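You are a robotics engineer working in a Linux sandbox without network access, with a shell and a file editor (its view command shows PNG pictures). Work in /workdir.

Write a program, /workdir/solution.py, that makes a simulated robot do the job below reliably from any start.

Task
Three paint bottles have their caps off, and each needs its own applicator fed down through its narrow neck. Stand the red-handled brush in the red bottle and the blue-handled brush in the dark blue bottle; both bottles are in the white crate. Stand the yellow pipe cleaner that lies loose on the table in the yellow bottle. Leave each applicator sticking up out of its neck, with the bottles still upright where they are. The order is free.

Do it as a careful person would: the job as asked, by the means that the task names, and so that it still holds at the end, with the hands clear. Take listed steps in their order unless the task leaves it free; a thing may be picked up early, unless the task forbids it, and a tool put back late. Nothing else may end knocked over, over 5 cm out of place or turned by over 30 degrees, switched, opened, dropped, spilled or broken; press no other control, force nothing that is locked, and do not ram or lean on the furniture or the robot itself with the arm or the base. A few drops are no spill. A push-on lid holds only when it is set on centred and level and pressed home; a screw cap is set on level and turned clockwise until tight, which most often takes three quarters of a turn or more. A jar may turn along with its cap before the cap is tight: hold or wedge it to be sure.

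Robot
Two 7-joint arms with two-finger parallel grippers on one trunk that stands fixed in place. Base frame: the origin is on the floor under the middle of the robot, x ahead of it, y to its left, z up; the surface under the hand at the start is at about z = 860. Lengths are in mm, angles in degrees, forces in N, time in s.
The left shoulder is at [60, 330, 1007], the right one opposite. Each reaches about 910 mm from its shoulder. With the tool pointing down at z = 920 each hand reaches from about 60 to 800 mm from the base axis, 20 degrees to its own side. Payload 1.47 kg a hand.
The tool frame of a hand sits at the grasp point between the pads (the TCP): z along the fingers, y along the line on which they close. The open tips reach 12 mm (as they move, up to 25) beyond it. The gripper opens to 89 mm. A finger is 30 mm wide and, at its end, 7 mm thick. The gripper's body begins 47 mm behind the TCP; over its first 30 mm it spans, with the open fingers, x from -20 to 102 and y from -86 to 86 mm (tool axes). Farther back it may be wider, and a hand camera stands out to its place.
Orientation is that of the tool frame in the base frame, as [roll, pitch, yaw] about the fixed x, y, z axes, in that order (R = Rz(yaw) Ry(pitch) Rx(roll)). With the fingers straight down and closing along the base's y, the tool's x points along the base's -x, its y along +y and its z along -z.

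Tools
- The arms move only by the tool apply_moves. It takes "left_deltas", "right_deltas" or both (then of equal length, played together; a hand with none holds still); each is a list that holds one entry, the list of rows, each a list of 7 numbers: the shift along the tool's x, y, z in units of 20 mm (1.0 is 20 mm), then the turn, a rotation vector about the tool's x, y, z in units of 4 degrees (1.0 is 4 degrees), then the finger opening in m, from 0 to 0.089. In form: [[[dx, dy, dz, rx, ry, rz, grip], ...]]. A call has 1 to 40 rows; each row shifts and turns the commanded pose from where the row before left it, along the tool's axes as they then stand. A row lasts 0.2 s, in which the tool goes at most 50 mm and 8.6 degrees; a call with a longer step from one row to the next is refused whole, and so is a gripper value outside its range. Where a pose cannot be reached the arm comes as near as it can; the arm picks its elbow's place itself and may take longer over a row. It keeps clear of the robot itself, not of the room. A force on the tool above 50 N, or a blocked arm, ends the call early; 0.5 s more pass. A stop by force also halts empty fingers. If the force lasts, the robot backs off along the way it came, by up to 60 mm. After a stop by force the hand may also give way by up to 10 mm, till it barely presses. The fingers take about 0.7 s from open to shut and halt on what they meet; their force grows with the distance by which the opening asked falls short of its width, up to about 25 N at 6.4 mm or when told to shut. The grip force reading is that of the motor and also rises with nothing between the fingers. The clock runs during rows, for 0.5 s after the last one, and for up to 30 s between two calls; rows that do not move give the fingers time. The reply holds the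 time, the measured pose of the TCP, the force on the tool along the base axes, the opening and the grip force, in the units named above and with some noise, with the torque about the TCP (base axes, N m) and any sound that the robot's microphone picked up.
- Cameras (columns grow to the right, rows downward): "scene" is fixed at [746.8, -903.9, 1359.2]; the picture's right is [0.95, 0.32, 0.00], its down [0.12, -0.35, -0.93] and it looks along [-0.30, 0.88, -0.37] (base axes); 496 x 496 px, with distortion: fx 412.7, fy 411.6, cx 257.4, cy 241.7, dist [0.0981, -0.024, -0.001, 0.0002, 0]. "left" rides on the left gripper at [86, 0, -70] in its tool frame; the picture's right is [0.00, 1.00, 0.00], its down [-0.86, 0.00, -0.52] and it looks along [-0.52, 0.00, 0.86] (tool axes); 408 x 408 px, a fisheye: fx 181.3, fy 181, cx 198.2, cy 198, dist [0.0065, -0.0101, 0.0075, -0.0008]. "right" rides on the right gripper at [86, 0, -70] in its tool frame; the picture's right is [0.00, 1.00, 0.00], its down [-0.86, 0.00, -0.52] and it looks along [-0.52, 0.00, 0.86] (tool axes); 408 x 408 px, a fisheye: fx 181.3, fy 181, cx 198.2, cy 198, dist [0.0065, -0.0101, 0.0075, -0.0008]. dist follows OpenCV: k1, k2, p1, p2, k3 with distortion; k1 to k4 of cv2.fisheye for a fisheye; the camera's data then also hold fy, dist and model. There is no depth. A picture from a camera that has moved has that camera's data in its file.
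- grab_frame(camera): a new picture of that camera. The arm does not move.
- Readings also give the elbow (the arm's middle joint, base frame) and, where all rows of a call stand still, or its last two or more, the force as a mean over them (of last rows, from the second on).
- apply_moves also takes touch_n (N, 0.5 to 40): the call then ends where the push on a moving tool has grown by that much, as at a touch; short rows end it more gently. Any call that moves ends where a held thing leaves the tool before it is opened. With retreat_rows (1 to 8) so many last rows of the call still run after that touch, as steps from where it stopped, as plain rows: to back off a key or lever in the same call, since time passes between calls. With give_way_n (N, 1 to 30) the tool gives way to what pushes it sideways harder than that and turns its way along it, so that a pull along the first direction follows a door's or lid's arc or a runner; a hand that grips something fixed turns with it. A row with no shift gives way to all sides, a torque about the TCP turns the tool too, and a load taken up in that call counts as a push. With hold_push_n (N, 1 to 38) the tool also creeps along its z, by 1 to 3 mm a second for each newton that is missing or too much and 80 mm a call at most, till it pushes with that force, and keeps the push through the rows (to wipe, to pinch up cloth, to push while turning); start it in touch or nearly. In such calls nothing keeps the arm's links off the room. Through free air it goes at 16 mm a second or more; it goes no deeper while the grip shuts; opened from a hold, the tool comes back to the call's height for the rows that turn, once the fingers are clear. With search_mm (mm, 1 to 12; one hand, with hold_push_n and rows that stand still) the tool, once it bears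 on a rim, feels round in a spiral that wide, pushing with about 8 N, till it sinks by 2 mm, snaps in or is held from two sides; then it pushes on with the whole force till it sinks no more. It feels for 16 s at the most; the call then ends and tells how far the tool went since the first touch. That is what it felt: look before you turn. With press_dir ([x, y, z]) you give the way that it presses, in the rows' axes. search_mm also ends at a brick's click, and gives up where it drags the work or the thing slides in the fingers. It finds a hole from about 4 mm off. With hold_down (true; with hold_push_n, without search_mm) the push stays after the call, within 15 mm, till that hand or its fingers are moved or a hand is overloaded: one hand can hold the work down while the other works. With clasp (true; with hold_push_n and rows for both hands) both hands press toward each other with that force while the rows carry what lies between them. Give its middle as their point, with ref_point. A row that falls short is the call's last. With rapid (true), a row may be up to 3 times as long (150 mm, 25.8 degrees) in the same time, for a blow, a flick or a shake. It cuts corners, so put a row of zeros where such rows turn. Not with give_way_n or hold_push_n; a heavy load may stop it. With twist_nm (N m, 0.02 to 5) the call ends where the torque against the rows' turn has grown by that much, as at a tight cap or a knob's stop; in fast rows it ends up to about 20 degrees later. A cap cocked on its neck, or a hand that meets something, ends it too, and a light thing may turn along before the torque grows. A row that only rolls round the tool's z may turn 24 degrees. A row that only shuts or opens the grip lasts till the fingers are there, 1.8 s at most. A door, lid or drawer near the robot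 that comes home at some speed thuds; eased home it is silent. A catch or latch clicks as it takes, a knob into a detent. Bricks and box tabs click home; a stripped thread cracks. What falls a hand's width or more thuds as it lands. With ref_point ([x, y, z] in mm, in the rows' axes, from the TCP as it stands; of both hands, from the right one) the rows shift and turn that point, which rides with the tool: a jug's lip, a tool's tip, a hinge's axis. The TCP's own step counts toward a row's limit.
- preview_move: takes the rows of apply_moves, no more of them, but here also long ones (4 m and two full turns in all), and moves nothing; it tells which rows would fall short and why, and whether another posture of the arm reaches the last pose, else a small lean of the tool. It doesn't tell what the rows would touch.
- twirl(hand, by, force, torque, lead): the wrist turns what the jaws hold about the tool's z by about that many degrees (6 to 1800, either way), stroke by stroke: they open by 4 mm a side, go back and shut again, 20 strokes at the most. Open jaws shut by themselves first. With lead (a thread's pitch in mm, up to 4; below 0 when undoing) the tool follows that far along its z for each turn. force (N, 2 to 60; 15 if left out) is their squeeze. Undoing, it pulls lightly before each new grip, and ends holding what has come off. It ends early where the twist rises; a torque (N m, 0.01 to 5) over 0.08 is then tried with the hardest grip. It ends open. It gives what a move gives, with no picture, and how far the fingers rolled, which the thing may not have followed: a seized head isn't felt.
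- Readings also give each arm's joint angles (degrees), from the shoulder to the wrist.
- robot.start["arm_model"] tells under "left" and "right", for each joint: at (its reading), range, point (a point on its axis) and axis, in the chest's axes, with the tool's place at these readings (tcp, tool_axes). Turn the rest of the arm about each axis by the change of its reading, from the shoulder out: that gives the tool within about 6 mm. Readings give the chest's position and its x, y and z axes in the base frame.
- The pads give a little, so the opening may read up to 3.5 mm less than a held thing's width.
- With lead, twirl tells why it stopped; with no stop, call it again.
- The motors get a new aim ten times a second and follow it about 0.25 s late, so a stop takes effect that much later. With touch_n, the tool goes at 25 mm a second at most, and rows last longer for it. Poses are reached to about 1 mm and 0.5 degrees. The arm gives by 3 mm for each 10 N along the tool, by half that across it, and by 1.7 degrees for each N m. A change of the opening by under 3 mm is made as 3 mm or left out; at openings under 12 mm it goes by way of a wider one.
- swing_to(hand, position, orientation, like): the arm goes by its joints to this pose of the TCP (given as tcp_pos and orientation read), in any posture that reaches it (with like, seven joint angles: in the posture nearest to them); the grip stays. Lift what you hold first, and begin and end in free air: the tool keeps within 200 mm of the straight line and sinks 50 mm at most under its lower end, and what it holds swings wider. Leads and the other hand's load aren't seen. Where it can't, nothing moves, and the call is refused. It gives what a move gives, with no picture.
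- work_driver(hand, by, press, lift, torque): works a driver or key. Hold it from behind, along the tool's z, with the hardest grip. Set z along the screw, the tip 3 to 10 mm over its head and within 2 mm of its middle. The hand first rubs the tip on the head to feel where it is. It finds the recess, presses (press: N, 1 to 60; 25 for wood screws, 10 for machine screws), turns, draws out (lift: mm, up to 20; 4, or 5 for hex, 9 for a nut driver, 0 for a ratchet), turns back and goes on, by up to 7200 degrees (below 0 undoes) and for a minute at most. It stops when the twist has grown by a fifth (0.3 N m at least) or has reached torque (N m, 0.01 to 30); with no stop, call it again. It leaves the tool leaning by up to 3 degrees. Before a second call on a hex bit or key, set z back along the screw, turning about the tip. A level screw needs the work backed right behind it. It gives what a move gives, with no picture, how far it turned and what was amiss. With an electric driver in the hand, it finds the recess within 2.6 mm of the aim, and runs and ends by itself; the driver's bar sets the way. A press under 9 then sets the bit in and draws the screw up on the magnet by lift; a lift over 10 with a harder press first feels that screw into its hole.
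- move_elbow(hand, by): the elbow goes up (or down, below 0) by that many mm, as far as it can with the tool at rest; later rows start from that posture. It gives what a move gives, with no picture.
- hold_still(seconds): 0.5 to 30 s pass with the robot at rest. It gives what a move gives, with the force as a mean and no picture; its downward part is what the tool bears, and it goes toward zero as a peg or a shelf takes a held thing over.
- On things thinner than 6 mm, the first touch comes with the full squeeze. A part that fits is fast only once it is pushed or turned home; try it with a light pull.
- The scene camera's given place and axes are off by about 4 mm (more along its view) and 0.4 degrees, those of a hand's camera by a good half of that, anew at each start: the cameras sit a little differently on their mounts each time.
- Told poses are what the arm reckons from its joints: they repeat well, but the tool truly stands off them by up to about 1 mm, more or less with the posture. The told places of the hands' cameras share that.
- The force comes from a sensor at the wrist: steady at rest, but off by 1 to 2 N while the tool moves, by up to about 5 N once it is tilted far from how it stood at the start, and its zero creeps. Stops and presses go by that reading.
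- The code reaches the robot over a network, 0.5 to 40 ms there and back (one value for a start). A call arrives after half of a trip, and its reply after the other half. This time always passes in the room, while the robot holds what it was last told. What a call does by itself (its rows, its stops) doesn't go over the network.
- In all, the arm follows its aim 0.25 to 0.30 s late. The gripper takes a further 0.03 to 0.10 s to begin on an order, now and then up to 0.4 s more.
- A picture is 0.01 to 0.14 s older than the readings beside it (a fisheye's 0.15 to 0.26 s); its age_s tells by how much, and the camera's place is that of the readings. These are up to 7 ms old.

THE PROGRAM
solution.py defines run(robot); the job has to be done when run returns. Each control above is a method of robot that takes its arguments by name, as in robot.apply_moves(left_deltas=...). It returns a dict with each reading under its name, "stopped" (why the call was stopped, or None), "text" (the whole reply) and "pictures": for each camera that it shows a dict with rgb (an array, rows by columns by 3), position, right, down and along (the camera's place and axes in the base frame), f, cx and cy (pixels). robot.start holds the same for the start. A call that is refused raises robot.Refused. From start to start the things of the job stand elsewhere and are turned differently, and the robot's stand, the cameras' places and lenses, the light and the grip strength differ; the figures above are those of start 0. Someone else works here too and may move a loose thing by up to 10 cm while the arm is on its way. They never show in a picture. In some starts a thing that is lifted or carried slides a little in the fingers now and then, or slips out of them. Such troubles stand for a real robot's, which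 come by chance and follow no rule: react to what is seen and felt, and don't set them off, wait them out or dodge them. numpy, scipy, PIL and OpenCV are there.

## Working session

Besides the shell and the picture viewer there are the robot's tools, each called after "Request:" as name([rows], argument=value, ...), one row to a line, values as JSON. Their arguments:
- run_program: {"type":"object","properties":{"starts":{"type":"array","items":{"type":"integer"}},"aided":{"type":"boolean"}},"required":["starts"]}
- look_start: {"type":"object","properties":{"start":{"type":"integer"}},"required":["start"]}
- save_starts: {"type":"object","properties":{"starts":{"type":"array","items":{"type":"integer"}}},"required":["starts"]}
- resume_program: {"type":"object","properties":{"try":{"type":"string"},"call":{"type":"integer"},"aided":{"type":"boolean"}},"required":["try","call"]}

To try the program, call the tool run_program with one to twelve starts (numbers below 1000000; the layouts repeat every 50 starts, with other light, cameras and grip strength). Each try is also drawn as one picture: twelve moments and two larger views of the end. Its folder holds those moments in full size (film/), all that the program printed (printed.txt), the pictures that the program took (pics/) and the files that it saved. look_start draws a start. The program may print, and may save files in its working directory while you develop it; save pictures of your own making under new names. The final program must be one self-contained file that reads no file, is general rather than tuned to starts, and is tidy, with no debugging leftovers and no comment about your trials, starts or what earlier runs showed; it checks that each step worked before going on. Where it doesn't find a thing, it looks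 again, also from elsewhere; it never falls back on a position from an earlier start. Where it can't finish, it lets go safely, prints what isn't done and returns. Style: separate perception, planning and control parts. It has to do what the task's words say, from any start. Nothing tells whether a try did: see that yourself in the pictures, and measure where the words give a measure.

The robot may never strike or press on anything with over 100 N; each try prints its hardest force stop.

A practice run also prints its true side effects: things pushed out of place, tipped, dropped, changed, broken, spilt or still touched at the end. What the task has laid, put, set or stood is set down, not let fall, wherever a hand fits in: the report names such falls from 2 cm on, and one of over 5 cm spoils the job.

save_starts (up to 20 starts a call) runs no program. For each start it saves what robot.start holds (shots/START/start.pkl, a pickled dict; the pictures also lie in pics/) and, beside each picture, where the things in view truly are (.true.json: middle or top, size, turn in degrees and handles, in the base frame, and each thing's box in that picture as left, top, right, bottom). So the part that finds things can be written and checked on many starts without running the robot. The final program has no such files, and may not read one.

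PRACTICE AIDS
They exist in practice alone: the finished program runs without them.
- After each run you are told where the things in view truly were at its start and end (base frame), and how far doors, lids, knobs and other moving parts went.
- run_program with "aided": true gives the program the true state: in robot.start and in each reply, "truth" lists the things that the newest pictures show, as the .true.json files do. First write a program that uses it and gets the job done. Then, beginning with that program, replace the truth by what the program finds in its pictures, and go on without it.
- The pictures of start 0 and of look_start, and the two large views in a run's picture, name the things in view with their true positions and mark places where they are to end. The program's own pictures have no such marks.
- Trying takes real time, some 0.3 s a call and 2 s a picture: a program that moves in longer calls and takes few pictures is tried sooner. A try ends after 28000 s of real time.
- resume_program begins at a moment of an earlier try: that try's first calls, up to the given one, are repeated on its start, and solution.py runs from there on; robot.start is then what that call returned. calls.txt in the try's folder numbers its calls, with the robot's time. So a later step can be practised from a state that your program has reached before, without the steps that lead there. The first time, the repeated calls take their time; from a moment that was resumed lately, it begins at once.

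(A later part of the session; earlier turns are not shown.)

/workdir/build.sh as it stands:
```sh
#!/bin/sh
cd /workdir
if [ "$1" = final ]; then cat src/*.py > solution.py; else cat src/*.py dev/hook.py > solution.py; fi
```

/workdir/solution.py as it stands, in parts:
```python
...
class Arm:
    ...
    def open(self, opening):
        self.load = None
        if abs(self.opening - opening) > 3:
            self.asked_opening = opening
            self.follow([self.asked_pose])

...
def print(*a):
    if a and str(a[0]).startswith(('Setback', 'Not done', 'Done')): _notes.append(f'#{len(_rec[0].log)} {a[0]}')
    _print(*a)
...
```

```bash
cd /workdir && cat src/b_perception.py
```

```text
# ============================================================== perception

# Edges of one finger and of the gripper's body, from point to point in the tool frame,
# as the hand's own camera sees them with the jaws wide open.
HAND_OUTLINE = np.reshape([
    [16.2, -52.8, -25.6, 15.8, -53.0, -6.8], [16.8, -51.4, -4.0, 16.7, -51.4, 8.4],
    [16.5, -51.5, 10.3, 16.5, -47.2, 10.7], [13.2, -44.4, 11.0, -8.3, -44.7, 11.5],
    [-12.5, -44.3, 9.0, -13.7, -44.8, -19.7], [25.8, -34.2, -46.7, 20.5, -45.4, -47.2],
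    [28.2, -45.4, -54.6, 28.0, -46.9, -64.2]], (-1, 2, 3))

# A colour shows by the lesser of two weighted sums of red, green and blue.
STICK_DYES = {"red": ((1, -1, 0), (1, 0, -1)),
              "blue": ((-1, 0, 1), (0, -2, 2)),
              "yellow": ((-1, 2, -1), (1, 0, -1))}
BOTTLE_DYES = {"red": ((1, -1, 0), (1, 0, -1)),
               "blue": ((-2, 0, 2), (-2, 2, 0)),
               "yellow": ((-0.8, 1.8, -1), (1, 0, -1))}
NECK_SCORES = {"red": 0.36, "blue": 0.26, "yellow": 0.27}  # the least that a neck gets from close above


class View:
    """A picture of a hand's fisheye camera, with the camera's place."""

    def __init__(self, picture, tool, opening, mount_error):
        self.rgb = picture["rgb"]
        self.tool = tool
        self.eye = np.array(picture["position"], float) + tool[:3, :3] @ mount_error
        self.axes = np.column_stack([picture["right"], picture["down"], picture["along"]])
        self.focal = np.array([picture["f"], picture["fy"]])
        self.centre = np.array([picture["cx"], picture["cy"]])
        self.lens = np.r_[np.array(picture["dist"])[::-1], 1.0]
        self.room = np.where(self.room_mask(opening)[..., None], self.rgb, np.nan).astype(np.float32)

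    def project(self, local):
        radius = np.hypot(local[..., 0], local[..., 1]) + 1e-9
        angle = np.arctan2(radius, local[..., 2]).clip(max=1.4)
        scale = angle * np.polyval(self.lens, angle ** 2) / radius
        return local[..., :2] * scale[..., None] * self.focal + self.centre

    def pixels(self, points):
        return self.project((np.asarray(points) - self.eye) @ self.axes)

    def room_mask(self, opening):
        """The pixels that show neither the hand itself nor the black corners."""
        mask = np.zeros(self.rgb.shape[:2], np.uint8)
        cv2.circle(mask, (mask.shape[1] // 2, mask.shape[0] // 2), int(0.47 * mask.shape[0]), 1, -1)
        mask[int(self.pixels(transform(self.tool, [26.0, 38.0, -44.0]))[1]):] = 0
        inner, tip = opening / 2, FINGER_REACH - 13.5 * (opening / 89) ** 2
        for side, (near, far, end) in product((1, -1), ((-0.5, 10, tip + 1), (8, 45, tip - 34))):
            corners = list(product((-16, 17), (side * (inner + near), side * (inner + far)), (-50, end)))
            outline = cv2.convexHull(self.pixels(transform(self.tool, corners)).round().astype(np.int32))
            cv2.fillConvexPoly(mask, outline, 0)
        return mask > 0

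    def colours(self, points):
        """What the picture shows at a grid of points; NaN where they are out of sight."""
        return cv2.remap(self.room, self.pixels(points).astype(np.float32), None, cv2.INTER_LINEAR,
                         borderValue=(np.nan,) * 3)


def blur(image, sigma):
    return cv2.GaussianBlur(np.asarray(image, np.float32), (0, 0), sigma)


def soft(values, half):
    """Squeezes values into -1 to 1; `half` goes to one half."""
    return values / (np.abs(values) + half)


def average(layers, weights=None):
    """The weighted mean of maps, leaving out where one has no value; NaN where none has."""
    layers = np.asarray(layers)
    weights = np.isfinite(layers) * (1.0 if weights is None else np.asarray(weights))
    total = weights.sum(axis=0)
    return (np.nan_to_num(layers) * weights).sum(axis=0) / np.where(total > 0, total, np.nan)


def dye(colours, sums):
    """How strongly colours tend to a hue, whatever their brightness."""
    return (colours @ np.float32(sums).T).min(axis=-1) / (colours.sum(axis=-1) + 40)


def grid(frame, reach_x, reach_y, step):
    """Points on the x-y plane of a frame, around its origin."""
    xs, ys = (np.arange(-(reach // step), reach // step + 1) * step for reach in (reach_x, reach_y))
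    return frame[:3, 3] + xs[None, :, None] * frame[:3, 0] + ys[:, None, None] * frame[:3, 1]


def level(x, y, z):
    return make_pose([x, y, z], np.eye(3))


def find_mount_error(view):
    """How far a camera sits from its told place, by where it sees the open hand."""
    edges = np.concatenate([HAND_OUTLINE, HAND_OUTLINE[:, ::-1] * [1, -1, 1]])
    points = np.linspace(edges[:, 0], edges[:, 1], 8).reshape(-1, 3)

    def pixels(places):
        return view.project((places - CAMERA_PLACE) @ CAMERA_AXES)

    along = unit(pixels(points + 0.01 * np.tile(edges[:, 1] - edges[:, 0], (8, 1))) - pixels(points))
    slopes = np.gradient(blur(np.log(view.rgb.mean(axis=2) + 20), 0.9))
    error = np.zeros(3)
    for span, count in ((9.0, 19), (1.0, 7), (0.3, 7)):
        trials = error + np.array(list(product(np.linspace(-span, span, count), repeat=3)))
        where = pixels(points - trials[:, None])[..., ::-1].transpose(2, 0, 1)
        down, right = (ndimage.map_coordinates(slope, where, order=1) for slope in slopes)
        error = trials[np.tanh(4 * (right * along[:, 1] - down * along[:, 0])).mean(axis=1).argmax()]
    return error


# -------------------------------------------------------------- applicators

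def ridges(image, step):
    """How far each cell stands out from both its flanks, above and below it in the map."""
    known = np.isfinite(image)
    smooth = blur(np.nan_to_num(image), 1.3 / step) / blur(known, 1.3 / step).clip(1e-3)
    smooth[~known] = np.nan
    flank = int(round(7.5 / step))
    return smooth - np.fmax(np.roll(smooth, flank, axis=0), np.roll(smooth, -flank, axis=0))


@dataclass(frozen=True)
class Match:
    """A fitted stick.  The score is above zero where the pictures speak for it."""
    score: float
    stick: Stick


def best_of(matches):
    return max(matches, key=lambda match: match.score)


def match_stick(kind, cues_at, frame, reach, angles, step):
    """The best fit of a stick on the x-y plane of `frame`.

    The stick's middle lies within `reach` (along x, along y) of the origin and its axis at one of
    the `angles` from x.  `cues_at` turns a grid of points into a list of (map, half, first place):
    the stick may show in that map as a ridge of height `half` or more, and from that place up it should.
    What is out of sight counts neither for nor against a fit.
    """
    guard, doubt = 16.0, 0.3
    half_length = kind.length / 2 + guard
    sin = np.abs(np.sin(np.radians(angles))).max()
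    cues = cues_at(grid(frame, reach[0] + half_length, reach[1] + half_length * sin + 12, step))
    middle = np.array(cues[0][0].shape[::-1]) // 2
    places = np.arange(-(half_length // step), half_length // step + 1) * step + kind.length / 2
    inside = (places >= 0) & (places <= kind.length)
    matches = []
    for angle in angles:
        spin = turn(UP, angle)[:2, :2]
        free = (np.abs(spin) @ reach // step).astype(int)
        edge = (np.array([half_length, 12]) // step).astype(int)
        to_map = np.column_stack([spin, middle - spin @ (free + edge)])
        score = 0
        for image, half, first in cues:
            turned = cv2.warpAffine(np.float32(image), to_map, 2 * (free + edge) + 1, borderValue=np.nan,
                                    flags=cv2.INTER_LINEAR | cv2.WARP_INVERSE_MAP)
            evidence = np.nan_to_num(soft(ridges(turned, step), half).clip(0) - doubt)
            score += cv2.filter2D(evidence.clip(min=0), -1, np.where(inside, 1.0, -1.0)[None])
            score += cv2.filter2D(evidence.clip(max=0), -1, 1.0 * (inside & (places >= first))[None])
        score = score[edge[1]:-edge[1], edge[0]:-edge[0]] / (len(cues) * inside.sum())
        cell = np.array(np.unravel_index(score.argmax(), score.shape))
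        axis = frame[:3, :3] @ heading(angle)
        centre = transform(frame, [*spin @ (cell[::-1] - free) * step, 0])
        matches.append(Match(float(score.max()), Stick(kind, centre - kind.length / 2 * axis, axis, -frame[:3, 2])))
    return best_of(matches)


def frame_of(stick, normal):
    """The frame at the stick's middle with x along it and z along `normal`."""
    return pointing(stick.at(stick.kind.length / 2), normal, stick.axis)


def search_stick(guess, cues_at, normal, reach, swing):
    """A coarse search within `reach` and `swing` degrees of a guess, and then a fine one."""
    match = match_stick(guess.kind, cues_at, frame_of(guess, normal), reach, np.arange(-swing, swing + 1, 2.5), 1.5)
    match = match_stick(guess.kind, cues_at, frame_of(match.stick, normal), (8, 4), np.arange(-2, 2.1, 0.25), 0.5)
    return Match(match.score, replace(match.stick, bend=across(guess.bend, match.stick.axis)))


def dye_seen(kind, sightings, points):
    """The stick's colour at a grid of points.  A sighting is a view and the pose of the points' frame in it."""
    return average([dye(view.colours(transform(pose, points)), STICK_DYES[kind.colour]).clip(0)
                    for view, pose in sightings])


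def fit_hook(stick, sightings):
    """The stick, slid along its axis and turned about it so that its tip and its hook are best seen.

    The score tells how well the hook shows beside the shaft; in line with it, it counts for nothing.
    """
    slides, turns, near_tip = np.arange(-16, 16.1, 0.5), np.arange(-180, 180, 5.0), np.arange(1.0, 9.0)
    bends = np.array([turn(stick.axis, angle) @ stick.bend for angle in turns])
    hooks = np.vstack([replace(stick, bend=bend).hook_points(np.linspace(0.25, 0.95, 8)) for bend in bends])
    points = np.vstack([stick.at(near_tip), stick.at(-near_tip), hooks]) + np.outer(slides, stick.axis)[:, None]
    tip_scores, hook_scores, weights = [], [], []
    for view, pose in sightings:
        shaft = np.nan_to_num(dye_seen(stick.kind, [(view, pose)], stick.at(np.arange(20, stick.kind.length, 5)[None])))
        seen = dye_seen(stick.kind, [(view, pose)], points) / max(np.percentile(shaft, 65), 0.05)
        evidence = np.nan_to_num(seen.clip(max=1) - 0.45)
        inside, outside, hook = np.split(evidence, [len(near_tip), 2 * len(near_tip)], axis=1)
        sight = transform(np.linalg.inv(pose), view.eye) - stick.at(stick.kind.length / 2)
        aside = np.abs((hooks - stick.tip) @ unit(np.cross(stick.axis, sight))) - stick.kind.radius(0)
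        telling = np.clip(aside / (1 + np.linalg.norm(sight) / 120), 0, 1)
        tip_scores.append((inside - outside).mean(axis=1, keepdims=True))
        hook_scores.append(np.minimum(hook, hook * telling).reshape(len(slides), len(turns), -1).mean(axis=2))
        weights.append(1 / np.linalg.norm(sight))
    hook = np.average(hook_scores, 0, weights)
    scores = hook + 0.5 * np.average(tip_scores, 0, weights) + 0.03 * np.cos(np.radians(turns))
    slide, angle = np.unravel_index(scores.argmax(), scores.shape)
    return Match(hook[slide, angle], replace(stick.slid(slides[slide]), bend=bends[angle]))


def right_way_round(stick, sightings, doubt=0.1):
    """The stick or its flipped self: the hook is at the upper end, the bare ferrule near the lower."""
    if stick.kind.hook:
        kept, flipped = fit_hook(stick, sightings), fit_hook(stick.flipped(), sightings)
        return flipped.stick if flipped.score > kept.score + doubt else kept.stick
    ferrule = np.linspace(0.55, 0.9, 10) * stick.kind.dyed_from
    points = np.array([stick.at(ferrule), stick.flipped().at(ferrule)])
    kept, flipped = average(dye_seen(stick.kind, sightings, points).T)
    return stick.flipped() if flipped < kept - 0.03 else stick


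def table_cues(kind, views, bare_end=True):
    """A lying stick shows by its colour; the bare end of a brush shows by its contrast alone."""
    def cues_at(points):
        colours = [view.colours(points) for view in views]
        cues = [(average([dye(seen, STICK_DYES[kind.colour]) for seen in colours]), 0.04, kind.dyed_from)]
        if kind.dyed_from and bare_end:
            size = int(10 / np.linalg.norm(points[0, 1] - points[0, 0])) * 2 + 1
            usual = [cv2.medianBlur(np.nan_to_num(seen, nan=90).astype(np.uint8), size) for seen in colours]
            odd = [np.abs(np.log((seen + 20) / (plain + 20.0))).mean(axis=2) for seen, plain in zip(colours, usual)]
            cues.append((average(odd), 0.1, 0.0))
        return cues
    return cues_at


def find_lying(kind, views, centre, reach):
    """The applicator that lies anywhere within `reach` (along x, along y) of `centre`, or None."""
    frame = level(*centre[:2], TABLE + kind.radius(kind.length / 2))
    rough = match_stick(kind, table_cues(kind, views, bare_end=False), frame, reach, np.arange(0, 180, 3.0), 2.5)
    match = best_of(search_stick(way, table_cues(kind, views), UP, (kind.dyed_from + 12, 6), 2.5)
                    for way in (rough.stick, rough.stick.flipped()))
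    if min(rough.score, match.score) < 0.05:
        return None
    return right_way_round(match.stick, [(view, np.eye(4)) for view in views], doubt=0.0)


def confirm_lying(stick, view):
    """The stick as seen from close by, if it still lies about where it was, or None."""
    match = search_stick(stick, table_cues(stick.kind, [view]), UP, (100, 8), 5)
    if match.score < 0.03 or match.stick.offset_from(stick) > 25:
        return None
    return right_way_round(match.stick, [(view, np.eye(4))]) if stick.kind.hook else match.stick


def change(view, other, points):
    """How much two pictures from one place differ at a grid of points, exposure aside."""
    gain = np.nanmedian((view.room + 5) / (other.room + 5), axis=(0, 1))
    return np.abs(np.log((view.colours(points) + 14) / (other.colours(points) * gain + 14))).mean(axis=2)


def find_held(load, sightings, backdrops, slide=35.0):
    """How a stick sits in the fingers, in the tool frame, or None.

    Each sighting is a view and the pose of the holding tool; its backdrop is a view from the same
    place with the tool elsewhere.  Flat pads keep the stick in the tool's x-z plane.
    """
    def cues_at(points):
        hidden = np.where((np.abs(points[..., 0]) < 24) & (points[..., 2] < FINGER_REACH + 8), np.nan, 0)
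        changes = [change(view, backdrop, transform(tool, points))
                   for (view, tool), backdrop in zip(sightings, backdrops)]
        return ([(seen + hidden, 0.15, 0.0) for seen in changes]
                + [(dye_seen(load.kind, sightings, points) + hidden, 0.06, load.kind.dyed_from)])

    normal = np.array([0.0, 1.0, 0.0])
    guess = replace(load, tip=load.tip * [1, 0, 1], axis=across(load.axis, normal))
    match = search_stick(guess, cues_at, normal, (slide, 45), 35)
    return match.stick if match.score > 0.05 else None


def is_standing(kind, neck, view, backdrop):
    """Whether a line of the stick's colour has come to rise from the neck."""
    heights = np.arange(2.0, min(kind.length + (kind.hook[0] if kind.hook else 0) - BOTTLE_DEPTH, 45.0))
    side = unit(np.cross(UP, view.eye - neck))
    lines = np.array([neck + offset * side + np.outer(heights, UP + slope * side)
                      for offset, slope in product(range(-10, 11), np.linspace(-0.4, 0.4, 17))])
    now, before = (dye(seen.colours(lines), STICK_DYES[kind.colour]) for seen in (view, backdrop))
    return soft(np.nan_to_num(now - before), 0.06).mean(axis=1).max() > 0.4


# -------------------------------------------------------------- bottles

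def ring(radius, width, step):
    """A ring-shaped kernel that sums to one, and the outward directions in it."""
    offsets = np.arange(-((radius + 2 * width) // step), (radius + 2 * width) // step + 1) * step
    x, y = np.meshgrid(offsets, offsets)
    distance = np.hypot(x, y) + 1e-6
    kernel = np.exp(-0.5 * ((distance - radius) / width) ** 2)
    return kernel / kernel.sum(), x / distance, y / distance


def neck_scores(colour, views, centre, reach, step):
    """For each point of a grid at the rim's height, how much it looks like a dark hole over coloured shoulders."""
    points = grid(level(*centre[:2], RIM_HEIGHTS[colour]), reach[0] + 36, reach[1] + 36, step)
    rim, outward_x, outward_y = ring(NECK_RADIUS, max(0.7, 0.6 * step), step)
    shoulders, surround = ring(19.5, 2.5, step)[0], ring(34.0, 2.5, step)[0]
    holes, dyes, weights = [], [], []
    for view in views:
        seen = view.colours(points)
        slope_y, slope_x = np.nan_to_num(np.gradient(blur(np.log(seen.max(axis=2) + 12), 0.7 / step), step))
        size = np.hypot(slope_x, slope_y) + 0.1
        holes.append(cv2.filter2D(slope_x / size, -1, rim * outward_x)
                     + cv2.filter2D(slope_y / size, -1, rim * outward_y))
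        hue = soft(np.nan_to_num(dye(view.colours(points - 24 * UP), BOTTLE_DYES[colour])), 0.15).clip(0)
        dyes.append(cv2.filter2D(hue, -1, shoulders) - 0.4 * cv2.filter2D(hue, -1, surround))
        in_sight = cv2.filter2D(np.isfinite(seen[..., 0]).astype(np.float32), -1, shoulders) > 0.85
        weights.append(in_sight * unit(view.eye - points)[..., 2].clip(0) ** 4)
    trust = np.minimum(np.sum(weights, axis=0) / 0.4, 1)
    scores = trust * np.sqrt(np.nan_to_num(average(holes, weights).clip(0) * average(dyes, weights).clip(0)))
    edge = int(36 // step)
    return scores[edge:-edge, edge:-edge], points[edge:-edge, edge:-edge]


def find_necks(colours, views, centre, reach, decoys):
    """Rough centres of the rims, by colour, of bottles that stand near each other within `reach` of `centre`.

    Decoys are places that did not bear a closer look; they count for less.
    """
    step, near = 1.5, 130.0
    maps = {colour: neck_scores(colour, views, centre, reach, step) for colour in colours}
    for (scores, points), decoy in product(maps.values(), decoys):
        scores[np.linalg.norm(points - decoy, axis=2) < 30] *= 0.6
    necks = {}
    for colour, (scores, points) in maps.items():
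        company = sum(ndimage.maximum_filter(maps[other][0], int(2 * near / step))
                      for other in colours if other != colour)
        best = (scores + company).argmax()
        if scores.flat[best] > 0.5 * NECK_SCORES[colour]:
            necks[colour] = points.reshape(-1, 3)[best]
    return necks


def confirm_neck(colour, views, neck):
    """The exact centre of the rim, from views close above it, or None."""
    scores, points = neck_scores(colour, views, neck, (22, 22), 0.5)
    return points.reshape(-1, 3)[scores.argmax()] if scores.max() > NECK_SCORES[colour] else None


def is_in_place(colour, views, neck):
    """Whether views from the side show the bottle about where it was measured."""
    return neck_scores(colour, views, neck, (12, 12), 1.0)[0].max() > 0.4 * NECK_SCORES[colour]


# -------------------------------------------------------------- other things

def find_clutter(views, centre, reach):
    """Points on edges that stand above the table: where all views agree on a pattern."""
    step, heights = 2.0, np.arange(0.0, 150.0, 5.0)
    table = grid(level(*centre[:2], TABLE), *reach, step)
    agreement = []
    for height in heights:
        patterns = []
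        for view in views:
            shade = np.log(view.colours(table + height * UP) + 20)
            detail = shade - blur(shade, 2.0)
            power = cv2.blur(np.nan_to_num(detail ** 2).mean(axis=2), (7, 7))
            patterns.append(detail / np.sqrt(power + 0.0012)[..., None])
        count = np.isfinite(patterns).all(axis=3).sum(axis=0)
        patterns = np.nan_to_num(patterns)
        shared = (patterns.sum(axis=0) ** 2 - (patterns ** 2).sum(axis=0)).mean(axis=2)
        agreement.append(cv2.blur(np.float32(shared / np.maximum(count * (count - 1), 12)), (7, 7)))
    agreement = np.array(agreement)
    height = heights[agreement.argmax(axis=0)]
    raised = (agreement.max(axis=0) > 0.6) & (agreement.max(axis=0) > agreement[:3].max(axis=0) + 0.3) & (height > 15)
    raised = ndimage.binary_opening(raised, np.ones((2, 2)))
    return (table + height[..., None] * UP)[raised]


def columns(points, necks):
    """Spheres that fill the room under the points, leaving out the known bottles."""
    for neck in necks:
        points = points[np.linalg.norm(points[:, :2] - neck[:2], axis=1) > BOTTLE_RADIUS + 12]
    cells = {(x, y, z) for x, y, top in np.round((points - TABLE * UP) / 8) for z in np.arange(top, 0, -1)}
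    return balls(8 * np.reshape(sorted(cells), (-1, 3)) + TABLE * UP, 6.0)
```

```bash
cd /workdir && ./build.sh final && cp solution.py /tmp/solution_final3.py && awk 'length>120{print FILENAME": "FNR}' solution.py; python3 -m pyflakes solution.py 2>&1 | head; python3 - <<'E'
import ast,re
s=open('/workdir/solution.py').read(); t=ast.parse(s)
names=set()
for n in ast.walk(t):
    if isinstance(n,(ast.FunctionDef,ast.ClassDef)): names.add(n.name)
for n in t.body:
    if isinstance(n,ast.Assign):
        for x in ast.walk(n.targets[0]):
            if isinstance(x,ast.Name): names.add(x.id)
print([n for n in names if len(re.findall(r'\b'+n+r'\b',s))<2])
print(re.findall(r'open\(["\']|pickle|truth|start \d',s))
E
wc solution.py
```

```text
python3.13: No module named pyflakes
['run']
[]
 1567  8771 75769 solution.py
```

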